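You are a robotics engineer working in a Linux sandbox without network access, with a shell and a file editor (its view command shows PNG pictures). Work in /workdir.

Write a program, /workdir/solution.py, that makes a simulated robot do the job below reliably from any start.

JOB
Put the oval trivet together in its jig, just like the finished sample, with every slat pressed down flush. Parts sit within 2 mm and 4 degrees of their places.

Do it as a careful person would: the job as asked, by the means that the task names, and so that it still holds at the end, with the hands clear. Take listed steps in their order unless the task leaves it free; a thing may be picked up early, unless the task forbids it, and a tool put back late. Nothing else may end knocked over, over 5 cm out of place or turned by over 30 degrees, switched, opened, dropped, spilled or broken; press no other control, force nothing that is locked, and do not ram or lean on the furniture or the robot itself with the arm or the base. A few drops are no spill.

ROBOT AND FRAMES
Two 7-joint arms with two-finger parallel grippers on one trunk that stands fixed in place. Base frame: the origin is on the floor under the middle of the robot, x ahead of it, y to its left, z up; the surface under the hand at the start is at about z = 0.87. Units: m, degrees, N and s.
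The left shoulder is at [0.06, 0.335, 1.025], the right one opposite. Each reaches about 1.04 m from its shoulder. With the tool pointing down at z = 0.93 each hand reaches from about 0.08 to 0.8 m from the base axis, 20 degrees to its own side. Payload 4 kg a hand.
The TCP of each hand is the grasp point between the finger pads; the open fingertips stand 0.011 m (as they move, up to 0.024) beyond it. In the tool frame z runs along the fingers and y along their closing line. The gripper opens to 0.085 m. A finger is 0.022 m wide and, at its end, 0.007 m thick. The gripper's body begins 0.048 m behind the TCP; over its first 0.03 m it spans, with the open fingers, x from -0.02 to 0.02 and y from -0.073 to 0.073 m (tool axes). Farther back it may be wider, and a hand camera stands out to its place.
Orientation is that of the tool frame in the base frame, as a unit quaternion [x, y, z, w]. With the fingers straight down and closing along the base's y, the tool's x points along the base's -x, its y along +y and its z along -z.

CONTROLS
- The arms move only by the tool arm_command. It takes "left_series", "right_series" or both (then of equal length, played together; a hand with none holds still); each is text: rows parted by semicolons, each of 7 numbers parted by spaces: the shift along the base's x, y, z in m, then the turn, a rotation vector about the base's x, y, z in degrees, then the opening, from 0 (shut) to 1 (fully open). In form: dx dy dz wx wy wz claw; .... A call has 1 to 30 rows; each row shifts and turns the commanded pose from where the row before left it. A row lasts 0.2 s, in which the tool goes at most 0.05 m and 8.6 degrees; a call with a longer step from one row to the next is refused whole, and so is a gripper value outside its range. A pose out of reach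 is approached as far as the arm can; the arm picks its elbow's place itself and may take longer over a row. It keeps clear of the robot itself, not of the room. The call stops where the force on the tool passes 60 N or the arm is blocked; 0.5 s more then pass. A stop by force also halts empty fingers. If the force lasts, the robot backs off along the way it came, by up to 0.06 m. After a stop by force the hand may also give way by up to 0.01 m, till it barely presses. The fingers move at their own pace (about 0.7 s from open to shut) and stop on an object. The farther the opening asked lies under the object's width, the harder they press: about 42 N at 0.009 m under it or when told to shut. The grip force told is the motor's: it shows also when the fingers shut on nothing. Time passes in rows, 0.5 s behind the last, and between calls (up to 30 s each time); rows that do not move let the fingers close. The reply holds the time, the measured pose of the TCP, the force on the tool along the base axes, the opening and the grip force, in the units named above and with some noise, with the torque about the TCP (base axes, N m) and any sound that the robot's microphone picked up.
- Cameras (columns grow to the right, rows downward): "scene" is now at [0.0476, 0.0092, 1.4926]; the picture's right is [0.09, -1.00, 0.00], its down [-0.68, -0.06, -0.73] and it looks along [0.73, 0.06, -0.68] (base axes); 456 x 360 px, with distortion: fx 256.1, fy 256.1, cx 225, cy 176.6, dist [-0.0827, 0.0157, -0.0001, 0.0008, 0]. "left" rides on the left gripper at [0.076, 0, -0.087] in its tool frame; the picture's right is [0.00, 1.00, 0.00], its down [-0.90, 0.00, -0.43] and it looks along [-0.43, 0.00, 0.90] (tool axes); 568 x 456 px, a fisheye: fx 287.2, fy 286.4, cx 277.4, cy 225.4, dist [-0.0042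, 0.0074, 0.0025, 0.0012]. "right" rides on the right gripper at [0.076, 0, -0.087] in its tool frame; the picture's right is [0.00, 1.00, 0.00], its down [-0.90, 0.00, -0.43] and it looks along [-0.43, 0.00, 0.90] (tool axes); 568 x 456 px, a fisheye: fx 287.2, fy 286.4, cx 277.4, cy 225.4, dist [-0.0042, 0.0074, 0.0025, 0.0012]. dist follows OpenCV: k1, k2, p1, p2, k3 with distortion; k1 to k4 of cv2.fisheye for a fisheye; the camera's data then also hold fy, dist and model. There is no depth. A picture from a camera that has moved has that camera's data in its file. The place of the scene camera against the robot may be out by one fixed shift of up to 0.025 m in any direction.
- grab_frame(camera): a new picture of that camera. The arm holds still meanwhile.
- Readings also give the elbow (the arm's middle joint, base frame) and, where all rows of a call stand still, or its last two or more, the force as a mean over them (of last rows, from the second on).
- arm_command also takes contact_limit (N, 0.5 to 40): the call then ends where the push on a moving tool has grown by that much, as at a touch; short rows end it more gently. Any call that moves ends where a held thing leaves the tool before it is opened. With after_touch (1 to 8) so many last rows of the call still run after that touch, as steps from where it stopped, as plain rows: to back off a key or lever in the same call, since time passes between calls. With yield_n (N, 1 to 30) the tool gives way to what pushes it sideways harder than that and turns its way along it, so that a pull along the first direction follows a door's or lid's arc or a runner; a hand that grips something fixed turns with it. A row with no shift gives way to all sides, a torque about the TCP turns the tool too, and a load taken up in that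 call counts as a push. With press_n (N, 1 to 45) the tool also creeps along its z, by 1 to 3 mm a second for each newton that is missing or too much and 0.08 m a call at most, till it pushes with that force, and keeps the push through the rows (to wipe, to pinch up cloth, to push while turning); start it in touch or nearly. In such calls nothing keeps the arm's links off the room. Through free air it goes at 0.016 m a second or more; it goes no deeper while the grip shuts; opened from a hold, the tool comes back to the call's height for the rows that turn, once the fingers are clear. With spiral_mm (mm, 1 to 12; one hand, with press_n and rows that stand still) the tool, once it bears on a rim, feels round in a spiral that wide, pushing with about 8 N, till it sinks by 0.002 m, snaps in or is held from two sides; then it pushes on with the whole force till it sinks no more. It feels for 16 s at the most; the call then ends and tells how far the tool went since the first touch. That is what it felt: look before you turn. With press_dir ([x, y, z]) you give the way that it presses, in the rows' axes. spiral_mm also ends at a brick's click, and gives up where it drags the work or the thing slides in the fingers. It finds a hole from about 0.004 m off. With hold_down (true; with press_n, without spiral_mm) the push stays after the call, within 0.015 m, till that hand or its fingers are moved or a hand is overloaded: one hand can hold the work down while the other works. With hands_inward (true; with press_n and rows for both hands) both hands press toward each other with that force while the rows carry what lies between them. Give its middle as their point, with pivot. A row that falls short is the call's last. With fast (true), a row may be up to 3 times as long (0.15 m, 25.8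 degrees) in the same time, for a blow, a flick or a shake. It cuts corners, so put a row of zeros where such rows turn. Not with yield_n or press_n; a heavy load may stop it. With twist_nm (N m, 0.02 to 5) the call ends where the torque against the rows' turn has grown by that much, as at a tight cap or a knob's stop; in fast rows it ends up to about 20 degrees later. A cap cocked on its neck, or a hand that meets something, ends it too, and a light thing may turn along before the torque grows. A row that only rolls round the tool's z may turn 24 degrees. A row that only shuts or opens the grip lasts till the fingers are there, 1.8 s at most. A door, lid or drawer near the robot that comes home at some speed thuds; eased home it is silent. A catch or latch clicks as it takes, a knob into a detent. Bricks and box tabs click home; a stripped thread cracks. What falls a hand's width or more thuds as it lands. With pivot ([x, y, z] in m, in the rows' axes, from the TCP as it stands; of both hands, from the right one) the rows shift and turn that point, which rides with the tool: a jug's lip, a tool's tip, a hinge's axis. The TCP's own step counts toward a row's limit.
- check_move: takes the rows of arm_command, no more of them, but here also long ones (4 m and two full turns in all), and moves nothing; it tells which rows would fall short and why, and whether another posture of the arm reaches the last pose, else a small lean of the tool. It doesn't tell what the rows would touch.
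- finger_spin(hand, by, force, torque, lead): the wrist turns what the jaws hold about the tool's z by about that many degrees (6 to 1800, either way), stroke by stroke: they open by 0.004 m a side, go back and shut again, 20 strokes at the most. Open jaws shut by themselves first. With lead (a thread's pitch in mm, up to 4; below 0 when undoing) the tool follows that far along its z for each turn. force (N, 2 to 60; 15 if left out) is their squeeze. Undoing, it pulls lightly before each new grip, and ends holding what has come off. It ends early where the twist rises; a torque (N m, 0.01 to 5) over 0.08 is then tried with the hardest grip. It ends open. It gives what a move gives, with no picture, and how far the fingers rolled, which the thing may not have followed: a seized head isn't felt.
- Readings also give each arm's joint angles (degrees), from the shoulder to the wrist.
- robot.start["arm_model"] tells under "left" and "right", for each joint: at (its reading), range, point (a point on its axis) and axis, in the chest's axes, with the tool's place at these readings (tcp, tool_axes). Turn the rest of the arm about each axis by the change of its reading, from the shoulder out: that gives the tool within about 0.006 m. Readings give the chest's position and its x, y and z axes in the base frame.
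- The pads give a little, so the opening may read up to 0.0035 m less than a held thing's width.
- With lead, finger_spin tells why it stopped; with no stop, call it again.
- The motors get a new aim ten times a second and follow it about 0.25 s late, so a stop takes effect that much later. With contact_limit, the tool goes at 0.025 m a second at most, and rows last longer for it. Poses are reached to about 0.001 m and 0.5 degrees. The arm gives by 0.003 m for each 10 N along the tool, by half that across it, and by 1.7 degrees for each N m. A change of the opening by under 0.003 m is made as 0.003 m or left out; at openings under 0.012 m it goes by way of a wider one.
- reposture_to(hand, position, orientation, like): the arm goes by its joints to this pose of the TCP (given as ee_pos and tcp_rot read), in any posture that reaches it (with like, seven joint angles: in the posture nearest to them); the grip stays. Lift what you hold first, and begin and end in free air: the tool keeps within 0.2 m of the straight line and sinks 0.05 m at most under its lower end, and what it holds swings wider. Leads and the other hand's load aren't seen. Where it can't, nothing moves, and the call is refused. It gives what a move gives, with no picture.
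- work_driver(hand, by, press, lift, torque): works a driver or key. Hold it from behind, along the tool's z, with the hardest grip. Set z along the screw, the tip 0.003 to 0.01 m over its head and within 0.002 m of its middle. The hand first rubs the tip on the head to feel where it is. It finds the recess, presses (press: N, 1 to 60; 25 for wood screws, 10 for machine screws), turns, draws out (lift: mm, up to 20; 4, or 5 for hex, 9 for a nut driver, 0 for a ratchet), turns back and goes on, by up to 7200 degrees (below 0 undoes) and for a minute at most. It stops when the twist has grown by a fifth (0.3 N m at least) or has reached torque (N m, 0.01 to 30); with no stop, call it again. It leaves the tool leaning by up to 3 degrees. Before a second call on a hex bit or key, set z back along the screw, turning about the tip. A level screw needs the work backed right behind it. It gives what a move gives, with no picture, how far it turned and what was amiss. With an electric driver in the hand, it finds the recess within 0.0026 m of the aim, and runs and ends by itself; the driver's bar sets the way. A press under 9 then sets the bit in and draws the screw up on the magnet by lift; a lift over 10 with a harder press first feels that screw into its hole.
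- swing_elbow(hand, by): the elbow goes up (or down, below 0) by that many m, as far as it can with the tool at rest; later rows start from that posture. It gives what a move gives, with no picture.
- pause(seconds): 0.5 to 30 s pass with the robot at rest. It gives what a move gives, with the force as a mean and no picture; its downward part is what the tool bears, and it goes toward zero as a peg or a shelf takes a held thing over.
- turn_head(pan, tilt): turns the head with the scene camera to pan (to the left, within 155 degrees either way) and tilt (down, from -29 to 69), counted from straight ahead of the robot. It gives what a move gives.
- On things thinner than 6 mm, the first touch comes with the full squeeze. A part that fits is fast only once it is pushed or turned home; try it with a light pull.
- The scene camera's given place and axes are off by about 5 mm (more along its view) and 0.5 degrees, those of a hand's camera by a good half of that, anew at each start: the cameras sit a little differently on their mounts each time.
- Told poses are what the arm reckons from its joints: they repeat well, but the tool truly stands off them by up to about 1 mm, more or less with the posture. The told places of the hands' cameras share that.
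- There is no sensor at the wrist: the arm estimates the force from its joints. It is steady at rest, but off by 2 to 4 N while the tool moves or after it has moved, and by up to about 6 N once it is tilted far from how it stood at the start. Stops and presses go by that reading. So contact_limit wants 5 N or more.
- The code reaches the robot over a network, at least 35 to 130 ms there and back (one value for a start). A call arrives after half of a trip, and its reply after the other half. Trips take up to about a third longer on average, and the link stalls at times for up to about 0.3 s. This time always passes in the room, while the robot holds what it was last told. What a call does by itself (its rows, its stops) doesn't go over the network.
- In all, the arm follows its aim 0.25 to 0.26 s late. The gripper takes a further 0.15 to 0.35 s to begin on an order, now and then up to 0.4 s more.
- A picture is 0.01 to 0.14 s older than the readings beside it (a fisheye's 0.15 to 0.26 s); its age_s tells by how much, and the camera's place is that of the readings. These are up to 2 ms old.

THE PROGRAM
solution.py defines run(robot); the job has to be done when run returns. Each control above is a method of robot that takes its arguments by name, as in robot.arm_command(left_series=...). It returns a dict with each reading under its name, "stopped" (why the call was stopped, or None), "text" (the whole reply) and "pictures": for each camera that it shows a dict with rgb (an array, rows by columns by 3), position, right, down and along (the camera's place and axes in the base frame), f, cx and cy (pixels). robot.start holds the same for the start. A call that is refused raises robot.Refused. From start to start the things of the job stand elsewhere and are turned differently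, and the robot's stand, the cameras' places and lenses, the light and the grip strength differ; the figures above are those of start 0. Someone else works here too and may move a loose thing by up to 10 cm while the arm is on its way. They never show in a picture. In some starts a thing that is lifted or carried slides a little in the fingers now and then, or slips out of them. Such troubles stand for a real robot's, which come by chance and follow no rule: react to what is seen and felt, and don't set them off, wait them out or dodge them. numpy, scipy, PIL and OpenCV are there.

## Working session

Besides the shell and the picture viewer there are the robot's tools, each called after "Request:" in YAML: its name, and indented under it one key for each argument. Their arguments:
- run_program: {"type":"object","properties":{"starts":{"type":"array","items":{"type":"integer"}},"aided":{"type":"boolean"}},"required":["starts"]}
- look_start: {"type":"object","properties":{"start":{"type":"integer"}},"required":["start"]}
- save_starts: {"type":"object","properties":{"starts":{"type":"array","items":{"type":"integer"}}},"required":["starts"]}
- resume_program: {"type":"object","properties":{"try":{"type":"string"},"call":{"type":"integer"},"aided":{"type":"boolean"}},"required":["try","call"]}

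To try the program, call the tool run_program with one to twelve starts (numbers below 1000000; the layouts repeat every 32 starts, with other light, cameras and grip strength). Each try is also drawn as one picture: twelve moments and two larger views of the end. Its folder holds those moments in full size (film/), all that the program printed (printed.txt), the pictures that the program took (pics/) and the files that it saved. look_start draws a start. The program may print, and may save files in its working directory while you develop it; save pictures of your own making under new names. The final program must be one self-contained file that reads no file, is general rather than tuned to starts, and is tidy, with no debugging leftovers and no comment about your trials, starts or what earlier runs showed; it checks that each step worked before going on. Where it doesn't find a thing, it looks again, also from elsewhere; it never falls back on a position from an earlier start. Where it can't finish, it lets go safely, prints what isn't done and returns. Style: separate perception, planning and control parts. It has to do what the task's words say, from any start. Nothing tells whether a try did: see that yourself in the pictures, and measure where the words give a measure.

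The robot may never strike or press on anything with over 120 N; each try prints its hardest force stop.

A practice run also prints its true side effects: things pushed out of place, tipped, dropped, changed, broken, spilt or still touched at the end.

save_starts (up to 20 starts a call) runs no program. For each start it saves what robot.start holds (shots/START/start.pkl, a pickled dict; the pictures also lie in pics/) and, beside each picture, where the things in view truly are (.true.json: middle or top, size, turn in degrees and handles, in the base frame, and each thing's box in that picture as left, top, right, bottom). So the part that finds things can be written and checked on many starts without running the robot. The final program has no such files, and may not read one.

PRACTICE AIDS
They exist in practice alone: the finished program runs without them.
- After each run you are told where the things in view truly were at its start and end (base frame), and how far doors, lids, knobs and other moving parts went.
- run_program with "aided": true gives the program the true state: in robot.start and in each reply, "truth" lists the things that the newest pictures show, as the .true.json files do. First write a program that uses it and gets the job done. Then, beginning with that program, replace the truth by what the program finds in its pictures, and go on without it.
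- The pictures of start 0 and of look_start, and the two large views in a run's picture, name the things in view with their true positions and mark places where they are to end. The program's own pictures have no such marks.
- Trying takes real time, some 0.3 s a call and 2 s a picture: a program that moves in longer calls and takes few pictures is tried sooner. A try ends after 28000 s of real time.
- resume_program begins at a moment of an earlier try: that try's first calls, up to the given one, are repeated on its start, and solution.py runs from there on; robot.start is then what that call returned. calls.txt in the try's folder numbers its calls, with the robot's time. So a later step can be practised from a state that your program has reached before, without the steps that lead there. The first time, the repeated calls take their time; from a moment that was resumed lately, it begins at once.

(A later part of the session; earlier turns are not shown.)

```bash
cd /workdir; cat src/f_planning.py
```

```text
# ======================================================================
# Planning: reach, paths and grasps
# ======================================================================

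FINGERS_DOWN = turned("x", 180)
HALF_TURN = turned("z", 180)
TRAVEL_Z = PLATE_Z + 75 * MM
CARRY_Z = PLATE_Z + 60 * MM
STAND_OFF = moved(-30 * MM, 0.0, 65 * MM)
DETOUR = 4.0


def raised(pose, height):
    return moved(z=height) @ pose


def hover_height(kind):
    """How far over its place a slat is clear of what it will slide into."""
    return 28 * MM if kind.upper else 15 * MM


def press_distance(kind):
    """How far from its middle a slat is pressed down: near its ends, but not beyond what it rests on."""
    return kind.notches[-1] if kind.upper else kind.teeth[-2].mean()


def tool_pose(position, bearing, lean=0.0):
    """Fingers down with the camera on the side of `bearing`, then tipped toward it by `lean`."""
    return moved(*position) @ turned("z", bearing) @ FINGERS_DOWN @ turned("y", lean)


class Reach:
    """What one arm can reach with its elbow up, and how its tool has to turn on the way."""

    def __init__(self, state, hand):
        model = state["arm_model"][hand]
        points = np.array(model["point"])
        self.side = 1.0 if hand == "left" else -1.0
        self.shoulder = np.array(state["chest position"]) + points[1] @ np.array(state["chest axes"])
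        self.upper_arm = np.linalg.norm(points[3] - points[1])
        self.forearm = np.linalg.norm(points[5] - points[3])
        self.hand_length = np.linalg.norm(np.array(model["tcp"]) - points[5])

    def span(self, pose):
        """From the shoulder to the wrist."""
        return pose[:3, 3] - self.hand_length * pose[:3, 2] - self.shoulder

    def outward(self, pose):
        """The level direction from the shoulder to the tool."""
        return unit((pose[:3, 3] - self.shoulder) * [1, 1, 0])

    def azimuth(self, pose):
        span = self.span(pose)
        return np.degrees(np.arctan2(span[1], span[0]))

    def twist(self, pose, wrist_joint=0.0):
        """How far the camera's side is turned from the arm's direction, which the last joint has to do."""
        near = -self.side * wrist_joint
        return near + wrap(np.degrees(np.arctan2(pose[1, 1], pose[0, 1])) + 90.0 - self.azimuth(pose) - near)

    def joints(self, pose):
        """The joint angles of the plain posture, with the elbow over the line from the shoulder to the wrist."""
        span, azimuth = self.span(pose), self.azimuth(pose)
        distance = np.linalg.norm(span)
        shoulder = np.degrees(np.arccos(span[2] / distance)) - corner_angle(self.upper_arm, distance, self.forearm)
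        elbow = 180.0 - corner_angle(self.upper_arm, self.forearm, distance)
        hand = turned("y", -shoulder - elbow) @ turned("z", -azimuth) @ pose
        roll, bend, spin = np.degrees(np.arctan2([hand[1, 2], np.hypot(*hand[:2, 2]), -hand[2, 1]],
                                                 [hand[0, 2], hand[2, 2], hand[2, 0]]))
        if abs(roll) > 115.0:
            roll, bend, spin = wrap(roll + 180.0), -bend, wrap(spin + 180.0)
        return np.array([-self.side * azimuth, shoulder, 0.0, elbow, self.side * roll, bend, self.side * spin])

    def slack(self, pose):
        """How far (m) the pose lies inside the arm's comfortable reach."""
        span = self.span(pose)
        _, shoulder, _, _, _, bend, spin = self.joints(pose)
        stretch = 0.984 * (self.upper_arm + self.forearm) - np.linalg.norm(span)
        angles = min(3 * shoulder, 112.0 - abs(bend), 155.0 - abs(spin), 155.0 - abs(self.twist(pose)))
        return min(stretch, np.linalg.norm(span) - 0.3, np.hypot(*span[:2]) - 0.17, angles * 2 * MM)

    def nearest(self, pose, slack=15 * MM):
        """The pose, shifted toward the middle of the arm's range till it is well within reach."""
        way, best = unit(([0.45, 0.0, 0.0] - self.span(pose)) * [1, 1, 0]), pose
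        for step in range(60):
            shifted = moved(*(way * step * 4 * MM)) @ pose
            if self.slack(shifted) > slack:
                return shifted
            best = max(best, shifted, key=self.slack)
        return best

    def path(self, start, end, step, wrist_joint=0.0, turn=7.5):
        """Poses along the straight way from one pose to another, never past the last joint's stop."""
        swing = self.twist(end) + self.azimuth(end) - self.twist(start, wrist_joint) - self.azimuth(start)
        tip = Rotation.from_matrix(start[:3, :3].T @ (turned("z", -swing) @ end)[:3, :3]).as_rotvec()
        way = end[:3, 3] - start[:3, 3]
        rows = max(np.linalg.norm(way) / step, (abs(swing) + np.degrees(np.linalg.norm(tip))) / turn)
        weights = np.ones(max(1, int(np.ceil(rows))))
        if len(weights) > 2 and step > 10 * MM:
            weights = np.r_[0.5, weights[1:], 0.5]
        return [rigid((turned("z", share * swing) @ start)[:3, :3] @ Rotation.from_rotvec(share * tip).as_matrix(),
                      start[:3, 3] + share * way) for share in np.cumsum(weights) / weights.sum()]


def grip_pose(offset, top, depth, lean):
    """The tool in a slat's frame: the fingers' lowest edge lies `depth` under `top`, at x = `offset`."""
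    pose = tool_pose((0.0, 0.0, 0.0), 0.0, lean)
    lowest = carry(pose, [-np.sign(lean) * FINGER_WIDTH / 2, 0.0, fingertip(WIDTH)])
    return moved(*(np.array([offset, 0.0, top - depth]) - lowest)) @ pose


@lru_cache(None)
def gripper_points(opening):
    """Points all over the gripper's edges and round the wrist, in the tool frame."""
    points = [np.linspace(start, end, 2 + int(np.linalg.norm(end - start) / (7 * MM)))
              for hull in gripper_hulls(opening)
              for start, end in chain(zip(hull[::2], hull[1::2]), zip(hull, np.roll(hull, 2, axis=0)))]
    ring = np.array([(np.cos(angle), np.sin(angle), 0.0) for angle in np.radians(range(0, 360, 30))])
    points += [radius * ring + [x, 0.0, z] for x, z, radius in
               [(76 * MM, -87 * MM, 28 * MM), (0.0, -0.13, 45 * MM), (0.0, -0.22, 50 * MM), (0.0, -0.31, 65 * MM)]]
    return np.vstack(points)


class Grip(NamedTuple):
    """A way to hold a slat. `tool` is the tool's pose in the frame of the slat as it stands or lies."""
    cost: float
    tooth: float
    lean: float
    tool: np.ndarray


@lru_cache(None)
def grips_for(kind, quarters, to_seat):
    """The grips on a slat's teeth, the best first.

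    With the fingers on a tooth of an upper slat, their corner comes down between two lower slats.
    A slat that has to be turned over is best held so that the other hand finds room in front.
    """
    teeth = kind.teeth.mean(axis=1)
    depths = (9, 7) if quarters % 2 else (11, 8.5) if kind.upper else (15, 11, 8.5)
    grips = []
    for tooth, lean, depth in product(teeth[1:-1] if to_seat else teeth, (15, 25, 35, 45, 52, 58, 63), depths):
        offset = tooth - (45 - lean) * 0.35 * MM
        cost = (abs(lean - (32 if kind.upper and to_seat else 25)) / 20 + (depths[0] - depth) / 8
                + (abs(offset) / (45 * MM)) ** 2 * (1.0 if to_seat else 0.4) + bool(quarters and tooth > 0.0))
        grips.append(Grip(cost, tooth, lean, grip_pose(offset, cross_section(quarters)[1] / 2, depth * MM, lean)))
    return sorted(grips, key=lambda grip: grip.cost)


class Pick(NamedTuple):
    """How a hand takes a slat.

    `stance` is the upright frame, within the slat's own, to which `grip` refers. The hand comes
    in tipped sideways by `roll`, and the closing fingers tip the slat with it.
    """
    cost: float
    hand: str
    slat: Slat
    stance: np.ndarray
    roll: float
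    grip: Grip
    opening: float

    frame = property(lambda self: self.slat.pose @ self.stance @ turned("x", self.roll))
    tool = property(lambda self: self.frame @ self.grip.tool)
    key = property(lambda self: (self.hand, self.slat.kind, self.grip.lean))


class Transfer(NamedTuple):
    """A pick, and where the frame of its grip is to end: in a slot, or on the table if `slot` is None."""
    cost: float
    pick: Pick
    goal: np.ndarray
    slot: Slot


class Handover(NamedTuple):
    """Where the giving hand brings the frame of its grip, and the `turn` from that frame to the taker's."""
    cost: float
    frame: np.ndarray
    taker: str
    turn: np.ndarray
    grip: Grip


class Drag(NamedTuple):
    """Where shut fingertips touch a slat's top, and how far they slide it."""
    cost: float
    hand: str
    slat: Slat
    tool: np.ndarray
    shift: np.ndarray


class Planner:
    """Chooses the next slat, the hand and the grip, and the poses on the way."""

    def __init__(self, bench, reaches):
        self.bench, self.reaches = bench, reaches
        self.failures, self.snags = Counter(), []

    def intrusion(self, tool, opening=30 * MM):
        """How deep the hand gets into the room kept for the sample and for what stands beside the boards."""
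        x, y, z = carry(inverse(self.bench.layout) @ tool, gripper_points(opening)).T
        sample = np.minimum.reduce([x - 0.155 - 0.45 * np.maximum(z - 0.02, 0.0), 0.19 - np.abs(y - 0.04), 0.24 - z])
        beside = np.minimum.reduce([y - 0.6, x + 0.05, 0.17 - z])
        return max(sample.max(), beside.max(), 0.0)

    def strain(self, hand, tool, rise):
        """The cost of working at a tool pose and up to `rise` above it; infinite out of reach."""
        reach = self.reaches[hand]
        slack, across = min(reach.slack(tool), reach.slack(raised(tool, rise))), -reach.side * tool[1, 3]
        if slack < 1 * MM or across > 0.3:
            return np.inf
        return (max(12 * MM - slack, 0.0) / (15 * MM) + max(15.0 - reach.joints(tool)[5], 0.0) / 20.0
                + self.intrusion(tool) / (12 * MM) + max(across - 0.15, 0.0) / 0.2)

    def clearance(self, points, but=None):
        """How far the points keep from the slats and the jig."""
        points = points[points[:, 2] < PLATE_Z + 60 * MM]
        blocks = [(slat.kind.block[None], slat.pose) for slat in self.bench.slats() if slat is not but]
        blocks.append((JIG.boxes, self.bench.jig))
        return min(distance_to(boxes, carry(inverse(pose), points)).min(initial=1.0) for boxes, pose in blocks)

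    def best_pick(self, hand, slat, grip, limit):
        """The cheapest way under `limit` to get that grip on a slat, from either end and tipped sideways if need be."""
        best, width = None, cross_section(slat.quarters)[0]
        floor = slat.pose[2, 3] - cross_section(slat.quarters)[1] / 2 + (1 * MM if slat.quarters % 2 else RIB_HEIGHT)
        for roll, flip in product((0, 6, -6, 12, -12, 18, -18, 24, -24), (np.eye(4), HALF_TURN)):
            stance = turned("x", -90 * slat.quarters) @ flip
            tool = slat.pose @ stance @ turned("x", roll) @ grip.tool
            base = grip.cost + abs(roll) / 14 + 0.7 * self.failures[hand, slat.kind, grip.lean]
            base += sum(max(2.5 - np.linalg.norm(tool[:3, 3] - snag) / (20 * MM), 0.0) for snag in self.snags)
            base += self.strain(hand, tool, 22 * MM) if base < limit else 0.0
            for play, extra in ((14 * MM, 0.0), (20 * MM, 0.1), (7 * MM, 0.4)):
                if base + extra >= limit:
                    break
                points = carry(tool, gripper_points(width + play))
                gap = self.clearance(points)
                cost = base + extra + max(3.4 * MM - gap, 0.0) / (0.7 * MM)
                if points[:, 2].min() > floor and gap > 0.5 * MM and cost < limit:
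                    best, limit = Pick(cost, hand, slat, stance, roll, grip, width + play), cost
        return best

    def best_transfer(self, slat, goals, slot=None, limit=12.0):
        """The cheapest way for one hand to bring a slat to one of the (cost, pose) goals."""
        best, rise = None, hover_height(slat.kind) if slot else 15 * MM
        for grip, hand in product(grips_for(slat.kind, slat.quarters, slot is not None), self.reaches):
            if grip.cost >= limit:
                break
            ends = [(cost, goal @ flip) for (cost, goal), flip in product(goals, (np.eye(4), HALF_TURN))]
            ends = [(cost + self.strain(hand, goal @ grip.tool, rise), goal) for cost, goal in ends]
            pick = self.best_pick(hand, slat, grip, limit - min(cost for cost, _ in ends))
            for cost, goal in ends if pick else ():
                swing = self.reaches[hand].twist(goal @ grip.tool) - self.reaches[hand].twist(pick.tool)
                cost += pick.cost + abs(swing) / 200
                if cost < limit:
                    best, limit = Transfer(cost, pick, goal, slot), cost
        return best

    def free_spots(self, kind, quarters=0):
        """(cost, pose) for the free places on the table in front of the jig, where a slat can be set down."""
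        spots = []
        for x, y in [(-0.16, 0.0)] + list(product((-0.21, -0.26), (0.0, 0.12, -0.12))):
            pose = self.bench.layout @ moved(x, y, TABLE_Z - PLATE_Z + cross_section(quarters)[1] / 2) @ turned("z", -90)
            if self.clearance(Slat(kind, pose).core()) > 36 * MM:
                spots.append((abs(x + 0.16) + abs(y), pose))
        return spots

    def lies_on_jig(self, slat):
        x, y, z = carry(inverse(self.bench.jig), slat.core()).T
        return bool(np.any((np.abs(x) < PLATE_SIZE[0] / 2) & (np.abs(y) < PLATE_SIZE[1] / 2) & (z > 0.0)))

    def set_aside(self, slat):
        spots = self.free_spots(slat.kind, slat.quarters)
        return self.best_transfer(slat, spots) if spots else None

    def seat(self, slats, slot):
        """The cheapest way to bring one of the slats straight into a slot."""
        return cheapest(self.best_transfer(slat, [(0.0, self.bench.place_of(slot))], slot)
                        for slat in slats if slat.kind is slot.kind and slat.quarters == 0)

    def next_slots(self):
        """The slots that can be filled now: the upper ones only after all of the lower ones."""
        slots = self.bench.open_slots()
        return [slot for slot in slots if slot.kind.upper == slots[0].kind.upper]

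    def wanted(self):
        return [slat for slat in self.bench.loose if any(slat.kind is slot.kind for slot in self.next_slots())]

    def next_transfer(self):
        """What to move next: what lies on the jig, else a slat that goes straight in, else one by way of the table."""
        loose, slots, wanted = self.bench.loose, self.next_slots(), self.wanted()
        if in_the_way := list(filter(self.lies_on_jig, loose)):
            ways = [self.seat(in_the_way, slot) for slot in slots] if len(in_the_way) == 1 else []
            if way := cheapest(ways + [as_detour(self.set_aside(slat)) for slat in in_the_way]):
                return way
        ways = []
        for slot in slots:
            ways.append(self.seat(loose, slot))
            if ways[-1] and ways[-1].cost < DETOUR:
                return ways[-1]
        ways += [as_detour(self.set_aside(slat)) for slat in wanted if slat.quarters or not self.is_aside(slat)]
        return cheapest(ways) or cheapest(self.set_aside(other) for other in loose if other not in wanted
                                          and any(other.gaps_to(slat).min() < 40 * MM for slat in wanted))

    def drag(self, slat):
        """How to slide a slat that can't be gripped where it lies, lengthwise toward the open table."""
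        ways, axis = [], unit(slat.pose[:3, 0] * [1, 1, 0])
        for distance in (0.17, 0.11, 0.06, -0.06, -0.11, -0.17):
            swept = np.vstack([slat.core() + share * distance * axis for share in (0.3, 0.6, 1.0)])
            x, y, _ = carry(inverse(self.bench.layout), swept[-len(slat.core()):]).T
            if self.clearance(swept, but=slat) < 3 * MM or x.min() < -0.33 or np.abs(y).max() > 0.56:
                continue
            for hand, flip, lean in product(self.reaches, (np.eye(4), HALF_TURN), (15, 30, 45)):
                tool = grip_pose(0.0, cross_section(slat.quarters)[1] / 2, 0.0, lean)
                tool = slat.pose @ turned("x", -90 * slat.quarters) @ flip @ tool
                cost = (sum(self.strain(hand, moved(*(way * axis)) @ tool, 30 * MM) for way in (0.0, distance))
                        + np.hypot(x.mean() + 0.22, y.mean() / 2) / 0.04 + lean / 60)
                ways.append(Drag(cost, hand, slat, tool, distance * axis))
        return cheapest(way for way in ways if np.isfinite(way.cost))

    def is_aside(self, slat):
        x, y, _ = carry(inverse(self.bench.layout), slat.pose[:3, 3])
        return x < -0.15 and abs(y) < 0.13 and abs(wrap(heading(slat.pose) - heading(self.bench.layout) - 90, 180.0)) < 10

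    def spot_for(self, hand, kind, quarters, tool_in_stance, now):
        """Where a hand that holds a slat can set it down."""
        spots, reach = [], self.reaches[hand]
        for (cost, pose), flip in product(self.free_spots(kind, quarters), (np.eye(4), HALF_TURN)):
            tool = pose @ flip @ tool_in_stance
            cost += self.strain(hand, tool, 15 * MM) + abs(reach.twist(tool) - reach.twist(now)) / 200
            spots.append((cost, pose @ flip))
        cost, pose = min(spots, key=lambda spot: spot[0], default=(np.inf, None))
        return pose if np.isfinite(cost) else None

    def handover(self, giver, kind, stance, tool):
        """How the other hand takes over a slat a quarter turn nearer to upright; `tool` is the giver's, on the slat."""
        taker, ways = next(hand for hand in self.reaches if hand != giver), []
        for sign in (1, -1):
            turn = turned("x", 90 * sign) @ HALF_TURN
            quarters = Slat(kind, inverse(stance @ turn)).quarters
            grip = next((grip for grip in grips_for(kind, quarters, False)
                         if grip.lean == 25 and -grip.tooth > tool[0, 3] + 60 * MM), None)
            if quarters == 2 or grip is None:
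                continue
            for x, y, bearing, roll in product((0.38, 0.43, 0.48, 0.53), (0.0, 0.1, -0.1), (90, 70, 110), (45, 35, 55)):
                frame = moved(x, y, CARRY_Z) @ turned("z", -self.reaches[giver].side * bearing) @ turned("x", -sign * roll)
                cost = (self.strain(giver, frame @ tool, 20 * MM) + self.strain(taker, frame @ turn @ grip.tool, 0.0)
                        + self.strain(taker, frame @ turn @ STAND_OFF @ grip.tool, 0.0)
                        + abs(roll - 45) / 40 + abs(bearing - 90) / 80 + 2 * abs(y)
                        + max(x + 0.17 - self.bench.jig[0, 3], 0.0) / 0.05)
                ways.append(Handover(cost, frame, taker, turn, grip))
        return cheapest(way for way in ways if np.isfinite(way.cost))

    def presses(self, hand, slot, now):
        """Tool poses in which shut fingertips touch a seated slat's top, one toward each end."""
        along = press_distance(slot.kind)
        return self.touches(hand, carry(self.bench.place_of(slot), [(along, 0, HEIGHT / 2), (-along, 0, HEIGHT / 2)]), now)

    def touches(self, hand, spots, now):
        """Tool poses, all turned alike, in which shut fingertips touch the spots from above."""
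        reach, ways = self.reaches[hand], []
        for bearing, lean in product(range(-120, 121, 15), (25, 35, 45)):
            poses = [moved(*spot) @ turned("z", bearing) @ grip_pose(0.0, 0.0, 0.0, lean) for spot in spots]
            cost = abs(reach.twist(poses[0]) - reach.twist(now)) / 120 + (lean - 25) / 25
            ways.append((cost + 2 * max(self.strain(hand, pose, 25 * MM) for pose in poses), poses))
        return min(ways, key=lambda way: way[0])[1]

    def way(self, hand, start, end, height):
        """Waypoints between two tool poses, at least at `height`; wide turns are made well short of the sample."""
        reach = self.reaches[hand]
        ends = [raised(pose, max(height - pose[2, 3], 0.0)) for pose in (start, end)]
        if abs(reach.twist(end) + reach.azimuth(end) - reach.twist(start) - reach.azimuth(start)) > 35.0:
            ends[1:1] = [moved(x=min(self.bench.layout[0, 3] - 0.02 - pose[0, 3], 0.0)) @ pose for pose in ends]
        return [reach.nearest(pose, 2 * MM) for pose in ends]


def cheapest(ways):
    return min(filter(None, ways), key=lambda way: way.cost, default=None)


def as_detour(way):
    return way and way._replace(cost=way.cost + DETOUR)


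def home_pose(reach):
    return tool_pose((0.43, reach.side * 0.3, 1.15), 0)


def parking_pose(reach):
    return tool_pose((0.47, reach.side * 0.5, 1.0), 0, 5)


def overview(reach, attempt):
    """A pose from which a hand's camera sees the middle of the bench."""
    x, y, lean = ((0.56, 0.17, 20), (0.52, 0.13, 5), (0.62, 0.22, 25))[attempt]
    return reach.nearest(tool_pose((x, reach.side * y, 1.1), 0, lean))


def calibration_views(reach, jig, shift):
    """Poses that show the jig from near by, with the hand turned in many ways."""
    views = (((-0.04, 0.0, 0.09), 45, 25), ((-0.08, 0.04, 0.08), 0, 0), ((-0.06, 0.04, 0.11), 0, 25),
             ((-0.06, 0.1, 0.08), -90, 45), ((-0.04, 0.08, 0.09), -90, 25), ((-0.06, 0.06, 0.09), -135, 0))
    return [reach.nearest(tool_pose(jig[:3, 3] + np.array(at) * [1, reach.side, 1] + shift, reach.side * bearing, lean))
            for at, bearing, lean in views]


def survey_views(reach, centre):
    """Poses from which a hand's camera looks down on the surroundings of a place; near the robot it looks back."""
    poses = []
    for x, y, z in ((-0.12, 0.0, 1.1), (-0.14, -0.085, 1.03), (-0.02, -0.085, 1.03), (-0.02, 0.085, 1.03),
                    (-0.14, 0.085, 1.03)):
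        place = np.array([centre[0] + x, np.clip(centre[1] + reach.side * y, -0.58, 0.58), z])
        wishes = [tool_pose(place + [(25 - lean) * 2 * MM, 0.0, 0.0], 0, lean) for lean in (25, 12, 0)]
        ways = [(apart(wish, reach.nearest(wish)) + 0.01 * rank, reach.nearest(wish)) for rank, wish in enumerate(wishes)]
        poses.append(min(ways, key=lambda way: way[0])[1])
    return poses
```

```bash
cd /workdir; cat src/g_arm.py src/e_bench.py
```

```text
# ======================================================================
# Control: the robot and its arms
# ======================================================================

CAMERA_MOUNT = moved(76 * MM, 0.0, -87 * MM) @ turned("z", 90) @ turned("x", -25.5)
SAG_PER_NEWTON = 0.7 * MM


class Mishap(Exception):
    """A step did not work out."""


class Link:
    """The robot and its newest readings."""

    def __init__(self, robot):
        self.robot, self.state = robot, dict(robot.start)

    def call(self, control, **arguments):
        try:
            reply = getattr(self.robot, control)(**arguments)
        except self.robot.Refused as refusal:
            raise Mishap(f"the robot refused a call: {refusal}") from refusal
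        self.state.update(reply)
        return reply


class Arm:
    """Moves one hand and takes its pictures. All poses are in the bench's frame."""

    def __init__(self, link, hand):
        self.link, self.hand = link, hand
        self.reach = Reach(link.state, hand)
        self.base, self.mount, self.calibrated = np.eye(4), CAMERA_MOUNT, False
        self.wanted_opening, self.touch_error = FULL_OPENING, 0.0

    def reading(self, name):
        return self.link.state[f"{self.hand}_{name}"]

    opening = property(lambda self: float(self.reading("opening")))
    load = property(lambda self: float(self.reading("ft_force")[2]))
    joints = property(lambda self: np.array(self.reading("joint angles")))

    @property
    def pose(self):
        return self.base @ rigid(Rotation.from_quat(self.reading("tcp_rot")).as_matrix(), self.reading("ee_pos"))

    def height_over(self, pose):
        """How much higher the shut fingertips are than they would be at that tool pose."""
        tip = [-FINGER_WIDTH / 2, 0.0, fingertip(0.0)]
        return (carry(self.pose, tip) - carry(pose, tip))[2] - self.touch_error

    def play(self, poses, rest, **options):
        """Sends one row for each pose and `rest` still ones; gives why the robot stopped early, if it did."""
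        rows, last = [], self.pose
        for pose in poses:
            turn = Rotation.from_matrix(pose[:3, :3] @ last[:3, :3].T).as_rotvec(degrees=True)
            rows.append(np.r_[(pose[:3, 3] - last[:3, 3]) @ self.base[:3, :3], turn @ self.base[:3, :3]])
            last = pose
        rows += [np.zeros(6)] * rest
        claw = min(self.wanted_opening / FULL_OPENING, 1.0)
        for first in range(0, len(rows), 30):
            series = "; ".join(" ".join(f"{value:.5f}" for value in (*row, claw)) for row in rows[first:first + 30])
            if stopped := self.link.call("arm_command", **{f"{self.hand}_series": series}, **options).get("stopped"):
                return stopped
        return None

    def follow(self, waypoints, step=40 * MM, **options):
        poses, last, wrist_joint = [], self.pose, self.joints[6]
        for waypoint in waypoints:
            if apart(last, waypoint) > 1 * MM or waypoint is waypoints[-1]:
                poses += self.reach.path(last, waypoint, step, wrist_joint)
                last, wrist_joint = waypoint, 0.0
        return self.play(poses, 2, **options)

    def go(self, *waypoints, step=40 * MM, within=2.5 * MM, **options):
        """Goes through the waypoints, works off what friction leaves, and checks that the tool got there."""
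        target = waypoints[-1]
        for _ in range(3):
            if apart(self.pose, target) < min(within, 2.5 * MM) and len(waypoints) == 1:
                return
            if stopped := self.follow(waypoints, step, **options):
                raise Mishap(f"the {self.hand} arm was stopped: {stopped}")
            if apart(self.pose, target) < within:
                return
            waypoints = [target]
        if apart(self.pose, target) > within + 3 * MM:
            raise Mishap(f"the {self.hand} arm fell short of its pose")

    def fly(self, *waypoints, within=5 * MM):
        """Goes a longer way through free air, and ends near the plain posture, from which such ways lead the arm."""
        for _ in range(2):
            if stopped := self.follow(waypoints):
                raise Mishap(f"the {self.hand} arm was stopped: {stopped}")
            if abs(self.joints[0]) < 120.0 and self.joints[5] > -40.0:
                self.straighten()
                break
            self.follow([moved(min(0.45 - self.pose[0, 3], 0.0), 0.0, max(1.1 - self.pose[2, 3], 0.0)) @ self.pose])
            self.go_home()
            waypoints = waypoints[-2:]
        if apart(self.pose, waypoints[-1]) > within:
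            self.go(*waypoints[-1:], within=within)

    def straighten(self):
        """Brings a wandered elbow back up, in steps so small that the tool hardly stirs."""
        pose, joints = self.pose, self.joints
        if abs(joints[2]) > 20.0 or np.abs(joints[4::2]).max() > 165.0:
            change = self.reach.joints(pose) - joints
            change[4:] *= abs(change[4]) < 100.0
            steps = 1 + int(np.abs(change).max() / 22.0)
            for step in range(steps):
                self.reposture(pose, joints + change * (step + 1) / steps)

    def go_home(self):
        self.reposture(home_pose(self.reach), self.reach.joints(home_pose(self.reach)))

    def reposture(self, pose, joints):
        pose = inverse(self.base) @ pose
        reply = self.link.call("reposture_to", hand=self.hand, position=pose[:3, 3].tolist(), like=joints.tolist(),
                               orientation=Rotation.from_matrix(pose[:3, :3]).as_quat().tolist())
        if reply.get("stopped"):
            raise Mishap(f"the {self.hand} arm was stopped: {reply['stopped']}")

    def rise(self, height):
        """Goes straight up, and then toward the robot where the arm's reach asks for it."""
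        top = raised(self.pose, height)
        self.go(raised(self.pose, min(height, 20 * MM)), self.reach.nearest(top, 1 * MM), step=16 * MM, within=6 * MM)

    def set_opening(self, opening):
        self.wanted_opening = opening
        self.play([], 3)

    def press(self, force, rows=7):
        """Presses straight down and gives way sideways, since the loaded arm would otherwise push outward."""
        self.play([], rows, press_n=force, press_dir=list(-UP), yield_n=3)

    def drag(self, shift):
        """Slides the fingertips along with a light downward push."""
        self.follow([moved(*shift) @ self.pose], 8 * MM, press_n=10, press_dir=list(-UP), contact_limit=18)

    def feel_around(self, radius):
        """Presses down in a widening spiral till the work sinks."""
        self.play([], 7, press_n=16, press_dir=list(-self.give()), spiral_mm=radius)

    def give(self):
        """The direction in which the arm gives under an upward push."""
        return unit(UP + 0.15 * self.reach.outward(self.pose))

    def ease_off(self):
        """Takes the push off again after a press."""
        if self.load > 4.0:
            self.play([moved(*(self.give() * (self.load - 2.0) * SAG_PER_NEWTON * share)) @ self.pose
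                       for share in (0.5, 1.0)], 1)

    def look(self):
        picture = Picture(self.link.call("grab_frame", camera=self.hand)["pictures"][self.hand])
        picture.tool = rigid(picture.pose[:3, :3] @ CAMERA_MOUNT[:3, :3].T, self.reading("ee_pos"))
        picture.pose = self.base @ picture.tool @ self.mount
        picture.mask_gripper(self.mount, self.opening, 4 if self.calibrated else 12)
        return picture
# ======================================================================
# Perception: what is known about the bench
# ======================================================================

USUAL_TOPS = (BOARD_Z + HEIGHT,)
ALL_TOPS = (TABLE_Z + WIDTH, PLATE_Z + 2 * MM, PLATE_Z + 13 * MM, PLATE_Z + HEIGHT, PLATE_Z + HEIGHT + WIDTH,
            PLATE_Z + 2 * HEIGHT)
SURVEY_REACH = 0.3


class Bench:
    """The jig, the slots that are filled and the slats that lie about."""

    def __init__(self, jig):
        self.jig, self.filled, self.loose = jig, [], []
        self.layout = jig

    assembly = property(lambda self: draw_assembly(tuple(self.filled)))

    def place_of(self, slot):
        return self.jig @ slot.pose

    def open_slots(self):
        return [slot for slot in SLOTS if slot not in self.filled]

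    def missing(self):
        """The kinds of slat that are needed and have not been seen."""
        return Counter(slot.kind for slot in self.open_slots()) - Counter(slat.kind for slat in self.loose)

    def slats(self):
        return self.loose + [Slat(slot.kind, self.place_of(slot)) for slot in self.filled]

    def solids(self, but=None):
        return [(self.assembly, self.jig)] + [slat.solid for slat in self.loose if slat is not but]

    def forget(self, slat):
        self.loose = [other for other in self.loose if other is not slat]

    def has_room_for(self, slat):
        """Whether a slat could lie there: not in the finished sample, nor where another one is."""
        x, y, _ = carry(inverse(self.layout), slat.pose[:3, 3])
        return not (x > 0.17 and abs(y - 0.03) < 0.17) and not any(map(slat.overlaps, self.slats()))

    def slot_under(self, slat):
        """The open slot over which a slat already stands in line, if there is one."""
        for slot in self.open_slots():
            off = inverse(self.place_of(slot)) @ slat.pose
            if (slot.kind is slat.kind and off[2, 2] > 0.99 and np.hypot(*off[:2, 3]) < 2.5 * MM
                    and off[2, 3] < 10 * MM and abs(wrap(heading(off), 180.0)) < 1.5):
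                return slot
        return None

    def take_in(self, pictures, centre, thorough):
        """Checks the known slats around a place against new pictures, then looks for the missing ones."""
        for slat in list(self.loose):
            if np.linalg.norm(slat.pose[:2, 3] - centre) < SURVEY_REACH / 2:
                seen = examine(slat, pictures, self.solids(slat))
                if seen:
                    slat.pose = seen.pose
                else:
                    self.forget(slat)
        for tops, quarters in [(USUAL_TOPS, [0])] + [(ALL_TOPS, range(4))] * thorough:
            wanted = list(product(self.missing(), quarters))
            for slat in find_slats(pictures, centre, SURVEY_REACH, tops if wanted else (), wanted, self.solids(),
                                   self.has_room_for):
                if slat.kind in self.missing() and self.has_room_for(slat):
                    self.loose.append(slat)

    def confirm(self, slat, picture, lenient):
        """Refines a loose slat's pose from a close picture; False if the slat is not there."""
        prior = np.abs(np.kron(np.eye(2), turned("x", 90 * slat.quarters)[:3, :3])) @ spread((3, 3, 0.3), (0.3, 0.2, 2))
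        fit = fit_shape(slat.kind.shape, slat.pose, [picture], prior, self.solids(slat), (6, 5, 4, 3, 2, 2))
        there = fit.samples > 25 and fit.support > (0.45 if lenient else 0.6) and (lenient or fit.detail > 0.4)
        if there:
            slat.pose = fit.pose
        return there

    def sight_jig(self, picture, held):
        """The jig's pose as this picture has it, or None if it is not where it was."""
        others = self.solids()[1:] + held
        rough = fit_shape(self.assembly, self.jig, [picture], spread((3, 3, 0.7), (0.1, 0.1, 1)), others, (8, 6, 4, 3, 2))
        if rough.support < 0.6 or rough.samples < 40:
            return None
        if apart(level_jig(rough.pose), self.jig) > 2 * MM:
            self.jig = level_jig(rough.pose)
        return rough.pose

    def shows_seated(self, slot, pictures):
        """Whether the pictures show the slot's slat in its place."""
        rest = draw_assembly(tuple(other for other in self.filled if other is not slot))
        place = self.place_of(slot)
        fit = fit_shape(slot.kind.shape, place, pictures, spread(2, 1), [(rest, self.jig)])
        return fit.support > 0.55 and np.linalg.norm(fit.pose[:3, 3] - place[:3, 3]) < 3.5 * MM


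def sight_held(kind, expected, picture):
    """The pose of the slat between the fingers, which may have slid in them; None if it is not clear."""
    firm = fit_shape(kind.shape, expected, [picture], spread((1.5, 1, 0.4), (0.3, 0.25, 0.7)))
    if firm.support > 0.7 and firm.detail > 0.6:
        return firm.pose
    starts = [expected @ moved(x * MM, 0.0, z * MM) @ turned("y", pitch)
              for x, z, pitch in product((-8, 0, 8), (0, -5), (-5, 0, 5))]
    slid = max((fit_shape(kind.shape, start, [picture], spread((5, 1, 4), (0.3, 4, 0.7)), searches=(8, 6, 4, 3, 2, 2))
                for start in starts), key=lambda fit: fit.support + 0.5 * fit.detail)
    best = slid if slid.support + 0.5 * slid.detail > firm.support + 0.5 * firm.detail + 0.12 else firm
    return best.pose if best.support > 0.55 else None
```

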